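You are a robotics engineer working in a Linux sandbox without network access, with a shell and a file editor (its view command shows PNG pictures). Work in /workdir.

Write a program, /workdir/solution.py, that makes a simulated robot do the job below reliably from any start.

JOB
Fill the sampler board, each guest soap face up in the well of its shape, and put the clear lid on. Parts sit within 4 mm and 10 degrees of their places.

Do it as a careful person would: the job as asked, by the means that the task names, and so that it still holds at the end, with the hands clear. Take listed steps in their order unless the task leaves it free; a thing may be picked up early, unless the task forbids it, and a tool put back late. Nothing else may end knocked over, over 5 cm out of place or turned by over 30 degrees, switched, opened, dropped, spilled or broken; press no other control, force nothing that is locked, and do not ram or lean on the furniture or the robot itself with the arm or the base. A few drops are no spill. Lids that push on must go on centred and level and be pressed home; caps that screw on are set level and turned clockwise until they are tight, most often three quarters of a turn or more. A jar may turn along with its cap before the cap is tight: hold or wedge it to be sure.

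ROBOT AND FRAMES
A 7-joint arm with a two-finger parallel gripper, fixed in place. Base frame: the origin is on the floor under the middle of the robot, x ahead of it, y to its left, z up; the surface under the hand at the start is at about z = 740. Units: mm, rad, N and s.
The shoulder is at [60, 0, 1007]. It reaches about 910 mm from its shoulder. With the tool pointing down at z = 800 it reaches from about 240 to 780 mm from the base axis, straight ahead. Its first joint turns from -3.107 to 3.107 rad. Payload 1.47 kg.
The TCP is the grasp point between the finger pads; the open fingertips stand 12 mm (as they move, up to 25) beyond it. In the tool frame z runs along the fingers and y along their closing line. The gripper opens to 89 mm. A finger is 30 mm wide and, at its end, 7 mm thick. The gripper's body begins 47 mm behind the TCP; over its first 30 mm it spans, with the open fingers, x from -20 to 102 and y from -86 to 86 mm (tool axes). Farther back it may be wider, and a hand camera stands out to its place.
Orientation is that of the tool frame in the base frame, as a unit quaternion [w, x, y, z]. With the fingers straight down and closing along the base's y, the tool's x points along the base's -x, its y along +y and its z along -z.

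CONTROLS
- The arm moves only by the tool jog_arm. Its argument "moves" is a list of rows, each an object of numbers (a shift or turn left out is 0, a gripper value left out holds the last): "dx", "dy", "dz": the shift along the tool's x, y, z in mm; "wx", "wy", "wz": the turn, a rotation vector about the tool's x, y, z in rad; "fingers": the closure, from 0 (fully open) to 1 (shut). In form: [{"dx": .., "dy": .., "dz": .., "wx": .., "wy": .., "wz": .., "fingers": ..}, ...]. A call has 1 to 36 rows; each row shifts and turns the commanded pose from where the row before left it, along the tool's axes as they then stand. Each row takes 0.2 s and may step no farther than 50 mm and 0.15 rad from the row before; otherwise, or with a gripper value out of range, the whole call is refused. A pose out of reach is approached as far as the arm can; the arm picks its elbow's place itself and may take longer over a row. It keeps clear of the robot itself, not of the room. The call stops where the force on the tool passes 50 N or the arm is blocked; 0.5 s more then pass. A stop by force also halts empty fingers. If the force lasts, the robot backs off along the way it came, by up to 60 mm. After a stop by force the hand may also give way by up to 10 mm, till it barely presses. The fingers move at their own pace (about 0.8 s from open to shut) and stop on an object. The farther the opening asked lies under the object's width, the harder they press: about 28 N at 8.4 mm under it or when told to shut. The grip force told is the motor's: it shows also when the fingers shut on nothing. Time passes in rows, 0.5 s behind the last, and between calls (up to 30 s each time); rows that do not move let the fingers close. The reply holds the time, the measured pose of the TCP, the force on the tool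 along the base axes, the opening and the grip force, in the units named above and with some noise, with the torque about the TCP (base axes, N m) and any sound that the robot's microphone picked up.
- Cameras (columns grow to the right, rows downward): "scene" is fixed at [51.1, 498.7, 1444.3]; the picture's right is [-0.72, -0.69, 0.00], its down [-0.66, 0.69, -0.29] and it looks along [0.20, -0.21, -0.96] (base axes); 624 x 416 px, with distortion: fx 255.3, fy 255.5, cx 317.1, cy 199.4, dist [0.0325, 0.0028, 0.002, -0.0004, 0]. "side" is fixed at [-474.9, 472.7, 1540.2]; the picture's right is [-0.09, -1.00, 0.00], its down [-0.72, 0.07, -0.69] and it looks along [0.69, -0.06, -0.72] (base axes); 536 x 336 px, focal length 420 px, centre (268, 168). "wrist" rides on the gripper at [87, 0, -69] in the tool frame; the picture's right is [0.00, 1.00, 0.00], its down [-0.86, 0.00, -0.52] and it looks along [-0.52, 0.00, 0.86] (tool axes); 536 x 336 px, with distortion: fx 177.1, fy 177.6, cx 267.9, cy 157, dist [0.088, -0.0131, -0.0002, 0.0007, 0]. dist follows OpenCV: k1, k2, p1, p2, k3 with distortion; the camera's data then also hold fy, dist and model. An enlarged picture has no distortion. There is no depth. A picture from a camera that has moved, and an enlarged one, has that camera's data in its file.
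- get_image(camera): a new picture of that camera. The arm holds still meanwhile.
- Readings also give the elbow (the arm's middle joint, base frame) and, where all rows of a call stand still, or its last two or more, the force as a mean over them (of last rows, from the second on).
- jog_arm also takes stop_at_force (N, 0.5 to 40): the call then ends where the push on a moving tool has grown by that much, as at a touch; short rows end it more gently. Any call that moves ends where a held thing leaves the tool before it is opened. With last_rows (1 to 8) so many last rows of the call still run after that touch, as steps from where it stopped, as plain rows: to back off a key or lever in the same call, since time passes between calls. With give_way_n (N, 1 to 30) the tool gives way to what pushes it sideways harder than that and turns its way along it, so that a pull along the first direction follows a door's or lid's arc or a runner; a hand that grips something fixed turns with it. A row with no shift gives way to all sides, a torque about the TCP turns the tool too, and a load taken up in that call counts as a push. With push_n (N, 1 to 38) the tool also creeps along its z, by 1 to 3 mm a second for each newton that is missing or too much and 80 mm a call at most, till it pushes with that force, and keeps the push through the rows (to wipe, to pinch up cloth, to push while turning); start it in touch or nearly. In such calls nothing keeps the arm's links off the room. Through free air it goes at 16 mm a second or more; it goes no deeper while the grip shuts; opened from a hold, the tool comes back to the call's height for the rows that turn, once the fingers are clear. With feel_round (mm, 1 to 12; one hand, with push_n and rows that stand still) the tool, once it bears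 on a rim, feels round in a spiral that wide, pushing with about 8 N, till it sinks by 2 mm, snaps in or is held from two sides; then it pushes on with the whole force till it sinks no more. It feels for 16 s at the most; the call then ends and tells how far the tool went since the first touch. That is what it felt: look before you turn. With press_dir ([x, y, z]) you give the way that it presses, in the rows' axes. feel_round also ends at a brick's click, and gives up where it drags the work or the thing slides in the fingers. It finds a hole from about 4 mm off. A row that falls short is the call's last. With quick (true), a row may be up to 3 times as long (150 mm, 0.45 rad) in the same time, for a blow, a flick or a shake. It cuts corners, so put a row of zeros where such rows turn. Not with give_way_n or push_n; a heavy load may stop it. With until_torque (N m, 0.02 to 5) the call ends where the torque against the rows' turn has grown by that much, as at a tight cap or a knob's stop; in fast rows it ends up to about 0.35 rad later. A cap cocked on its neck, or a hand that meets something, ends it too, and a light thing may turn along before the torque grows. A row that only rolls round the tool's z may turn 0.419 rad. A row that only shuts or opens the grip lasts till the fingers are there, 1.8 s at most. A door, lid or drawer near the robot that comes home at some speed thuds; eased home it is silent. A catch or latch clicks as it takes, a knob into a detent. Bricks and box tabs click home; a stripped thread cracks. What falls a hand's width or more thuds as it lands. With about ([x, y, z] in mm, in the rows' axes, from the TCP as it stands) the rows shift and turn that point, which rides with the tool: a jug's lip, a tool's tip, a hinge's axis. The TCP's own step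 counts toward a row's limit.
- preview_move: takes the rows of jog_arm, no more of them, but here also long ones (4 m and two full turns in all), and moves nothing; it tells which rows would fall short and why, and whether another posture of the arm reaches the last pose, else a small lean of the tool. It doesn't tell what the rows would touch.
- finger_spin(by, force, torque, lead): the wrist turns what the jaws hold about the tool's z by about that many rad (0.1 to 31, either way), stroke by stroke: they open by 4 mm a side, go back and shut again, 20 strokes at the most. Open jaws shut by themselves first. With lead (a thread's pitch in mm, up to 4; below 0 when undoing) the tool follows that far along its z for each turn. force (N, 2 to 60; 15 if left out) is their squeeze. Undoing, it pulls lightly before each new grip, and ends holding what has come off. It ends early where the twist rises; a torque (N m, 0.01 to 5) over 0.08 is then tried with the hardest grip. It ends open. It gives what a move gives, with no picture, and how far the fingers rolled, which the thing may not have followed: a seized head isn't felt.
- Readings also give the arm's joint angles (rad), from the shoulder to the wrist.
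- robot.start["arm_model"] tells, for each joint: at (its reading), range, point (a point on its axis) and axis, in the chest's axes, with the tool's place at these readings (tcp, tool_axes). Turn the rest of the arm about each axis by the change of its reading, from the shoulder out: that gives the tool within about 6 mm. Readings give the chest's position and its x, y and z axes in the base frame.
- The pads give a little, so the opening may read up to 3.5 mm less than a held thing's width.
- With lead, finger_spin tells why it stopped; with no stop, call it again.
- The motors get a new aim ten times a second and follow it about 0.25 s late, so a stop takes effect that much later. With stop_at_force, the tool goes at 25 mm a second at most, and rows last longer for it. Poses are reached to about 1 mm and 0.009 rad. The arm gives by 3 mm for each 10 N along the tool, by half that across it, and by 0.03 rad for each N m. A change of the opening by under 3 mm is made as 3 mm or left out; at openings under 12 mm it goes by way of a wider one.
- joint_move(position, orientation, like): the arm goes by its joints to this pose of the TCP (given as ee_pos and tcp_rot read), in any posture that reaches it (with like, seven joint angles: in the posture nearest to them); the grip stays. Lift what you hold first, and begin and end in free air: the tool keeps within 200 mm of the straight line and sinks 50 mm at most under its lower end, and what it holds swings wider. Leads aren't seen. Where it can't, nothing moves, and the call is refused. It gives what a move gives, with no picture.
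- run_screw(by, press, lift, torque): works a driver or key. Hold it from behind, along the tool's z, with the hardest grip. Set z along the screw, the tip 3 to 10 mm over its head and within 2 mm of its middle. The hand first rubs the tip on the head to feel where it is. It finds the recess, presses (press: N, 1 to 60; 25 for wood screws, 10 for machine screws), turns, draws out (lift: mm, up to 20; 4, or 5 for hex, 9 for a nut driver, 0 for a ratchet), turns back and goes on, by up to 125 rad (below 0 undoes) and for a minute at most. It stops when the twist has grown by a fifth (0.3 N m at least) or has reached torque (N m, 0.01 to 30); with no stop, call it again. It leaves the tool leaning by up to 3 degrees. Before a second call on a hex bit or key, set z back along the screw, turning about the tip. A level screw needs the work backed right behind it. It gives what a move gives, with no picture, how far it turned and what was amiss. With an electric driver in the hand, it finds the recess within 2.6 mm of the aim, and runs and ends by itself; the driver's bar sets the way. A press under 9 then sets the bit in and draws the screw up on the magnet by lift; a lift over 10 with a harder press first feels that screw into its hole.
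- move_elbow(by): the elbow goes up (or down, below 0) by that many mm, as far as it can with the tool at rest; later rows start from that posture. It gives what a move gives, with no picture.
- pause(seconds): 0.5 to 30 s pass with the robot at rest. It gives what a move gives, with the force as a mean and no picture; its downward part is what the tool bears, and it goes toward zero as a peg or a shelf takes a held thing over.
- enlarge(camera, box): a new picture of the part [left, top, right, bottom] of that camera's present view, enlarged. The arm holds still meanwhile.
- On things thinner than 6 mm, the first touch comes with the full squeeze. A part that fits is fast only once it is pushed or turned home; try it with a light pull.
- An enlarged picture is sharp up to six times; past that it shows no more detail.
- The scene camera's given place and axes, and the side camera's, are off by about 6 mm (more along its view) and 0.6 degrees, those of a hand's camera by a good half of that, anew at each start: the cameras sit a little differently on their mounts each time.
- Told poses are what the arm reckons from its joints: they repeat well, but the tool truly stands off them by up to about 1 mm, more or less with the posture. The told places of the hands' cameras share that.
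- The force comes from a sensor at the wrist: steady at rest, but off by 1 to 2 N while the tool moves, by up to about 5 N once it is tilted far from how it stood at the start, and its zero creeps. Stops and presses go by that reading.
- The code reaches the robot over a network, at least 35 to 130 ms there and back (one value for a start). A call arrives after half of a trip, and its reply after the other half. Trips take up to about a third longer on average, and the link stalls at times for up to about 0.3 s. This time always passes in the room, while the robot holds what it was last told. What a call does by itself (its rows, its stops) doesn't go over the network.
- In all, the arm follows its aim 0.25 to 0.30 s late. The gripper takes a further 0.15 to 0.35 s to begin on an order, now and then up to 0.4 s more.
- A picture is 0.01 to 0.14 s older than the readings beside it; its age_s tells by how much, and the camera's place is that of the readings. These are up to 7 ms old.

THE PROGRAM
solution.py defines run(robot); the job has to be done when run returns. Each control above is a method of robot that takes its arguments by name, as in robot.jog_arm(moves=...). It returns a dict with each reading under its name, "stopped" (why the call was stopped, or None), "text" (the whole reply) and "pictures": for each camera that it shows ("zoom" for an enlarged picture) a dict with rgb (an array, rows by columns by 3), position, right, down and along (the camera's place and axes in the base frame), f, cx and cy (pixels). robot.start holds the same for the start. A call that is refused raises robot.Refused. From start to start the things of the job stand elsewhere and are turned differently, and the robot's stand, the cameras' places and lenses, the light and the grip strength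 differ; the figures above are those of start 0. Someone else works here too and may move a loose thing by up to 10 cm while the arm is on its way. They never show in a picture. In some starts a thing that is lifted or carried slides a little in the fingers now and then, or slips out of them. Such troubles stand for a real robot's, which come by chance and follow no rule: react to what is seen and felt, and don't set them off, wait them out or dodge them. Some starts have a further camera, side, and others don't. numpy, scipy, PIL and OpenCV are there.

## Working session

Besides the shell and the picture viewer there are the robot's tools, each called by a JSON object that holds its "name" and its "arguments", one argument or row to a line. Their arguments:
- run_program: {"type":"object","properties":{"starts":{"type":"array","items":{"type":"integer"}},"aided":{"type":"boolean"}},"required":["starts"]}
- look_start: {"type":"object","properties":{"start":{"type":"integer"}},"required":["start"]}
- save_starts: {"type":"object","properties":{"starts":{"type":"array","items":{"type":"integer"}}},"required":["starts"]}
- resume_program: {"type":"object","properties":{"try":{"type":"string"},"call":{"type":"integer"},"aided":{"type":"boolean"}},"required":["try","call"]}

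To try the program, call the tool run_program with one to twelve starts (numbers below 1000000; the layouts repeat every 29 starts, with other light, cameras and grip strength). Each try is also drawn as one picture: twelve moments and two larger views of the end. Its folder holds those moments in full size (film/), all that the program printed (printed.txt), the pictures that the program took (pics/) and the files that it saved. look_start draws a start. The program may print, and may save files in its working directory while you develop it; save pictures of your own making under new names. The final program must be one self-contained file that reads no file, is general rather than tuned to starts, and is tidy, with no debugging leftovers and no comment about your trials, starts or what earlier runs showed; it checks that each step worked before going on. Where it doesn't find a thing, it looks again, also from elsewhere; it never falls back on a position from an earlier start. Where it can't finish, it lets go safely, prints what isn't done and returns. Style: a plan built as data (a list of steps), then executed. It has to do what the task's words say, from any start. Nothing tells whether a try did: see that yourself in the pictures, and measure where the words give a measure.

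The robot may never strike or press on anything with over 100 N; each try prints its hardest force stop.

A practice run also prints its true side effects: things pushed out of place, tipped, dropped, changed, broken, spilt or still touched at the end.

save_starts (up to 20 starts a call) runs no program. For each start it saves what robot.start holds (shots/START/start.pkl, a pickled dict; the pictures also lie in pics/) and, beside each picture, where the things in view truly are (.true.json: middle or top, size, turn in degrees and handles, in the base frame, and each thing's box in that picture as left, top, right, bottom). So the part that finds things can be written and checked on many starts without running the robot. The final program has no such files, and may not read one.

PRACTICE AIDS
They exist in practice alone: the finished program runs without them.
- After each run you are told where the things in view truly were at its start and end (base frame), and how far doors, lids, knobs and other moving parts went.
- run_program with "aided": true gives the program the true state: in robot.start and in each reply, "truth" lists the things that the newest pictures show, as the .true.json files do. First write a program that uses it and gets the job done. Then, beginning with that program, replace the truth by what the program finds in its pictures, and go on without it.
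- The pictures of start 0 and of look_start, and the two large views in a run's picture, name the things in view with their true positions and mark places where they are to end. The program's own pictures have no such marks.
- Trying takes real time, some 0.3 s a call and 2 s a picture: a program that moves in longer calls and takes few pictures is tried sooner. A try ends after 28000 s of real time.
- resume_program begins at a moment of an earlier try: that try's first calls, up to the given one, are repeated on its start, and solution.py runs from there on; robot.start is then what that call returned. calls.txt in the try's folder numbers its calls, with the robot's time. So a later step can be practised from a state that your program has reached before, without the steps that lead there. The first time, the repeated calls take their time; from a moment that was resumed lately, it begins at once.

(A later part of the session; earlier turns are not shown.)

```bash
cd /workdir && cat > dev/brief.sh <<'EOF'
#!/bin/sh
for d in /workdir/runs/$1_start*; do echo "== $d"; grep -v "fit see_board\|fit shows_seated\|glimpse_board\|panel_evidence\|misfit\|fit_held.* q 0.[89]\|fit_held.* q 1\|fit_soap_again q 0.[89]\|fit_soap_again q 1\|fit measure_again  q 0.[89]\|fit measure_again  q 1\|fit_standing_soap .* q 0.9\|fit_standing_soap .* q 1\|best_move cost [0-3]\.. direct\|changed by as much\|short \[ *-\?[01]\.[0-9]* *-\?[01]\.[0-9]* *[0-2]\.\|tilt 0.0. width\|solve_mount\|^done: \(look\|meas\|check\)" $d/printed.txt | sed 's/array//g; s/  */ /g' | cut -c1-${2:-130}; done
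EOF
chmod +x dev/brief.sh; dev/brief.sh 014
```

```text
== /workdir/runs/014_start12
 [17] fit_soap_again q 0.01 n 195 [ -0.29 1.23 -0. -0. -0. -21.56] 
seat the moon soap: the moon is not where it was
 [21] untwist twist 0.05 roll -0.00 
done: seat the moon soap
 [48] STRESS: dropping the star at row 7
seat the star soap: the star slipped out of the fingers
 [55] fit_standing_soap star q 0.36 n 204 face 1.00 [ 2.38 -1.05 0.1 ] 
 [55] colour_area 1636 
 [61] fit_fallen_soap star q 0.98 n 506 [531.69 93.22 761.72] yaw 50 tilt 0 (4.6 s)
done: seat the star soap
done: seat the triangle soap
 [101] pick ('heart', ([636.98, 457.87, 740.75]), 'tilt 0.15 width 35.7 opening 35.6 roll -0.05 twist 0.39', ([ 0.98, 0.1 , 0.02, 
 [101] STRESS: dropping the heart at row 12
seat the heart soap: the heart slipped out of the fingers
 [110] fit_standing_soap heart q 0.77 n 195 face 1.00 [ 1.47 -2.9 -0.32] 
 [110] colour_area 1348 
 [116] fit_fallen_soap heart q 0.96 n 454 [501.92 254.77 764.42] yaw -77 tilt 180 (15.6 s)
 [116] best_move cost 38.1 stop [469.75 381.72 760.85] yaw -20 tilt 103 (2.6 s)
 [121] pick ('heart', ([501.92, 254.77, 764.42]), 'tilt 0.35 width 35.7 opening 35.6 roll -0.37 twist 0.22', ([ 0.14, -0.21, -0.22
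 [121] STRESS: dropping the heart at row 12
seat the heart soap: the heart slipped out of the fingers
 [128] fit_standing_soap heart q 0.29 n 173 face 0.45 [ 8.67 12.47 -0. ] 
 [128] colour_area 1221 
 [134] fit_fallen_soap heart q 0.96 n 456 [522.14 299.36 758.8 ] yaw 21 tilt 90 (14.0 s)
 [134] best_move cost 14.3 stop [469.75 381.72 753.13] yaw -160 tilt 41 
 [142] short [ 0.98 0.36 10.48 2.53 0.55 -2.74]
done: seat the heart soap
 [171] stop: stopped in row 7: the held thing left the tool; the commanded pose is now the measured one [0.1, 0.1, -0.1] 23.9
 [171] short [ 20.17 115.85 0.34 3.73 -0.69 348.66]
seat the hexagon soap: the hexagon slipped out of the fingers
done: seat the hexagon soap
 [201] STRESS: dropping the clover at row 5
seat the clover soap: the clover slipped out of the fingers
 [210] fit_standing_soap clover q 0.26 n 196 face 0.93 [4.63 3.24 0.06] 
 [210] colour_area 1172 
 [216] fit_fallen_soap clover q 0.95 n 419 [409. 149.05 757.68] yaw -44 tilt 90 (4.4 s)
 [216] best_move cost 15.6 stop [574.63 308.48 752.32] yaw 60 tilt 41 (2.8 s)
 [224] short [ 0.1 1.25 11.59 -0.3 -2.14 1.16]
 [235] STRESS: dropping the clover at row 5
seat the clover soap: the clover slipped out of the fingers
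 [241] untwist twist 0.15 roll -0.02 
done: seat the clover soap
done: seat the diamond soap
 [285] STRESS: dropping the square at row 9
seat the square soap: the square slipped out of the fingers
 [292] fit_standing_soap square q 0.54 n 184 face 1.00 [4.92 1.84 0.1 ] 
 [292] colour_area 1633 
 [298] fit_fallen_soap square q 0.92 n 474 [480.1 71.48 761.57] yaw 10 tilt 0 (4.3 s)
done: seat the square soap
done: seat the drop soap
 [339] STRESS: dropping the oval at row 9
seat the oval soap: the oval slipped out of the fingers
 [346] fit_standing_soap oval q 0.46 n 164 face 1.00 [4.58 3.67 0.05] 
 [346] colour_area 1502 
 [352] fit_fallen_soap oval q 0.97 n 435 [513.68 4.55 761.78] yaw 91 tilt 1 (7.1 s)
 [352] best_move cost 4.5 direct 
done: seat the oval soap
 [372] fit find_lid q 0.94 n 428 [ -1.56 -1.37 0.08 0.36 -0.32 -13.03]
 [377] STRESS: dropping the lid at row 12
put the lid on: the lid slipped out of the fingers
 [384] fit find_lid q 0.47 n 405 [ 0.03 -2.49 -0.01 0.12 -0.12 -1.02]
 [390] fit_fallen_lid q 0.84 n 918 [477.72 11.05 764.45] yaw 87 tilt 9 (3.1 s)
 [395] pick ('lid', ([477.72, 11.05, 764.45]), 'tilt 0.17 width 27.8 opening 27.6 roll 0.17 twist 0.41', ([ 0.75, 0.86, -0.66, 1.4
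done: put the lid on
 [408] fit check_lid q 0.94 n 414 [-0.22 0.29 0.06 6.13 -6.5 -4.56]
calls 408 pics 170 real 565 cpu 103
== /workdir/runs/014_start13
done: seat the moon soap
 [37] STRESS: dropping the star at row 9
seat the star soap: the star slipped out of the fingers
done: seat the star soap
 [53] STRESS: dropping the triangle at row 15
seat the triangle soap: the triangle slipped out of the fingers
done: seat the triangle soap
 [69] STRESS: dropping the heart at row 13
seat the heart soap: the heart slipped out of the fingers
 [78] fit_standing_soap heart q 0.33 n 181 face 0.92 [ 1.1 -0.44 -0. ] 
 [78] colour_area 1076 
 [84] fit_fallen_soap heart q 0.99 n 456 [391.69 104.06 758.27] yaw 4 tilt 90 (16.0 s)
 [84] best_move cost 13.6 stop [540.32 287.92 752.67] yaw 60 tilt 41 (2.4 s)
 [92] short [ 0.03 0.6 10.54 -1.18 -3.58 -0.55]
done: seat the heart soap
done: seat the hexagon soap
done: seat the clover soap
done: seat the diamond soap
 [173] STRESS: dropping the square at row 6
seat the square soap: the square slipped out of the fingers
 [180] best_move cost 8.8 direct 
done: seat the square soap
done: seat the drop soap
 [219] STRESS: dropping the oval at row 11
seat the oval soap: the oval slipped out of the fingers
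done: seat the oval soap
 [247] fit find_lid q 0.78 n 430 [ 1.28 -0.4 -0.39 0.15 -0.79 7.16]
 [253] fit_fallen_lid q 0.90 n 1267 [ 413.36 -356.14 740.98] yaw 4 tilt 1 (3.1 s)
 [258] STRESS: dropping the lid at row 11
put the lid on: the lid slipped out of the fingers
 [265] fit find_lid q 0.33 n 442 [ 0.68 1.84 -0. 0.03 0. 3.41]
 [271] fit_fallen_lid q 0.88 n 1326 [482.66 -49.89 758.14] yaw 2 tilt 14 (3.7 s)
 [276] pick ('lid', ([482.66, -49.89, 758.14]), 'tilt 0.16 width 27.8 opening 27.6 roll -1.11 twist 0.13', ([ 0.38, 0.83, 0. , 0.6
done: put the lid on
 [289] fit check_lid q 1.00 n 413 [ 0.16 -0.08 0.55 -0.87 -5.37 -2.15]
calls 289 pics 126 real 365 cpu 57
== /workdir/runs/014_start14
 [20] STRESS: dropping the moon at row 7
seat the moon soap: the moon slipped out of the fingers
 [29] fit_standing_soap moon q 0.30 n 184 face 0.98 [ 3.15 -3.2 -0.02] 
 [29] colour_area 1516 
 [35] fit_fallen_soap moon q 0.99 n 483 [437.35 84.23 766.76] yaw -133 tilt 68 (13.4 s)
 [35] best_move cost 8.5 stop [594.94 271.73 748.26] yaw -120 tilt 28 (3.2 s)
 [40] pick ('moon', ([437.35, 84.23, 766.76]), 'tilt 0.14 width 44.0 opening 44.1 roll -1.23 twist 0.59', ([-0.8 , -0.16, -0.37, -
 [43] short [ 0.3 -0.82 10.45 2.21 0.61 1.94]
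 [49] fit_standing_soap moon q 0.87 n 189 face 1.00 [ 2.53 -0.36 -0.18] 
done: seat the moon soap
 [71] STRESS: dropping the star at row 6
seat the star soap: the star slipped out of the fingers
 [80] fit_standing_soap star q 0.34 n 207 face 1.00 [ 0.87 -3.26 0.15] 
 [80] colour_area 1640 
 [86] fit_fallen_soap star q 0.99 n 506 [471.6 59.22 761.05] yaw 3 tilt 0 (6.1 s)
done: seat the star soap
 [109] STRESS: dropping the triangle at row 11
seat the triangle soap: the triangle slipped out of the fingers
 [118] fit_standing_soap triangle q 0.62 n 186 face 1.00 [ 2.56 -1.43 0.3 ] 
 [118] colour_area 1719 
 [124] fit_fallen_soap triangle q 0.99 n 459 [589.26 146.53 760.8 ] yaw 5 tilt 0 (6.8 s)
done: seat the triangle soap
done: seat the heart soap
 [164] STRESS: dropping the hexagon at row 9
seat the hexagon soap: the hexagon slipped out of the fingers
done: seat the hexagon soap
 [193] STRESS: dropping the clover at row 5
seat the clover soap: the clover slipped out of the fingers
 [200] fit_standing_soap clover q 0.27 n 188 face 0.98 [ 1.79 -0.51 0.08] 
 [200] colour_area 1329 
 [206] fit_fallen_soap clover q 0.88 n 483 [375.82 116.18 744.94] yaw 82 tilt 15 (5.6 s)
 [206] best_move cost 4.2 stop [540.32 287.92 740.11] yaw 80 tilt 0 (3.0 s)
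 [211] pick ('clover', ([375.82, 116.18, 744.94]), 'tilt 0.19 width 34.4 opening 34.4 roll -0.24 twist 0.61', ([-0.13, -0.2 , 0.66
 [214] short [ 0.82 0.24 12.35 2.92 -1.59 -1.75]
done: seat the clover soap
done: seat the diamond soap
done: seat the square soap
 [271] untwist twist 0.13 roll 0.02 
 [279] STRESS: dropping the drop at row 6
seat the drop soap: the drop slipped out of the fingers
 [288] fit_standing_soap drop q 0.27 n 171 face 1.00 [ 0.97 0.01 -0.03] 
 [288] colour_area 1108 
 [294] fit_fallen_soap drop q 0.95 n 420 [537.72 9.93 751.43] yaw -130 tilt 90 (11.0 s)
 [294] best_move cost 16.5 stop [533.87 -76.47 748.26] yaw 180 tilt 41 (2.0 s)
 [302] short [ 0.83 0.28 10.75 -1.16 -0.33 4.53]
done: seat the drop soap
 [330] STRESS: dropping the oval at row 9
seat the oval soap: the oval slipped out of the fingers
done: seat the oval soap
 [357] fit find_lid q 0.83 n 425 [-0.75 -1.26 -0.28 0.3 -0.73 -7.11]
 [359] fit measure_again q 0.79 n 375 [ 0.79 0.69 0.23 0.2 -0.46 0.41]
 [362] STRESS: dropping the lid at row 11
put the lid on: the lid slipped out of the fingers
 [369] fit find_lid q 0.42 n 375 [ 0.47 -0.62 0. 0.02 0. 14.53]
 [375] fit_fallen_lid q 0.90 n 1324 [527.74 -10.39 757.02] yaw 159 tilt 16 (4.0 s)
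 [380] pick ('lid', ([527.74, -10.39, 757.02]), 'tilt 0.21 width 27.8 opening 27.6 roll -1.54 twist 0.05', ([-0.8 , 0.45, 0.07, -3
done: put the lid on
 [393] fit check_lid q 0.90 n 408 [ 0.3 -0.55 0.07 5.17 -3.14 5.25]
calls 393 pics 164 real 533 cpu 94
```

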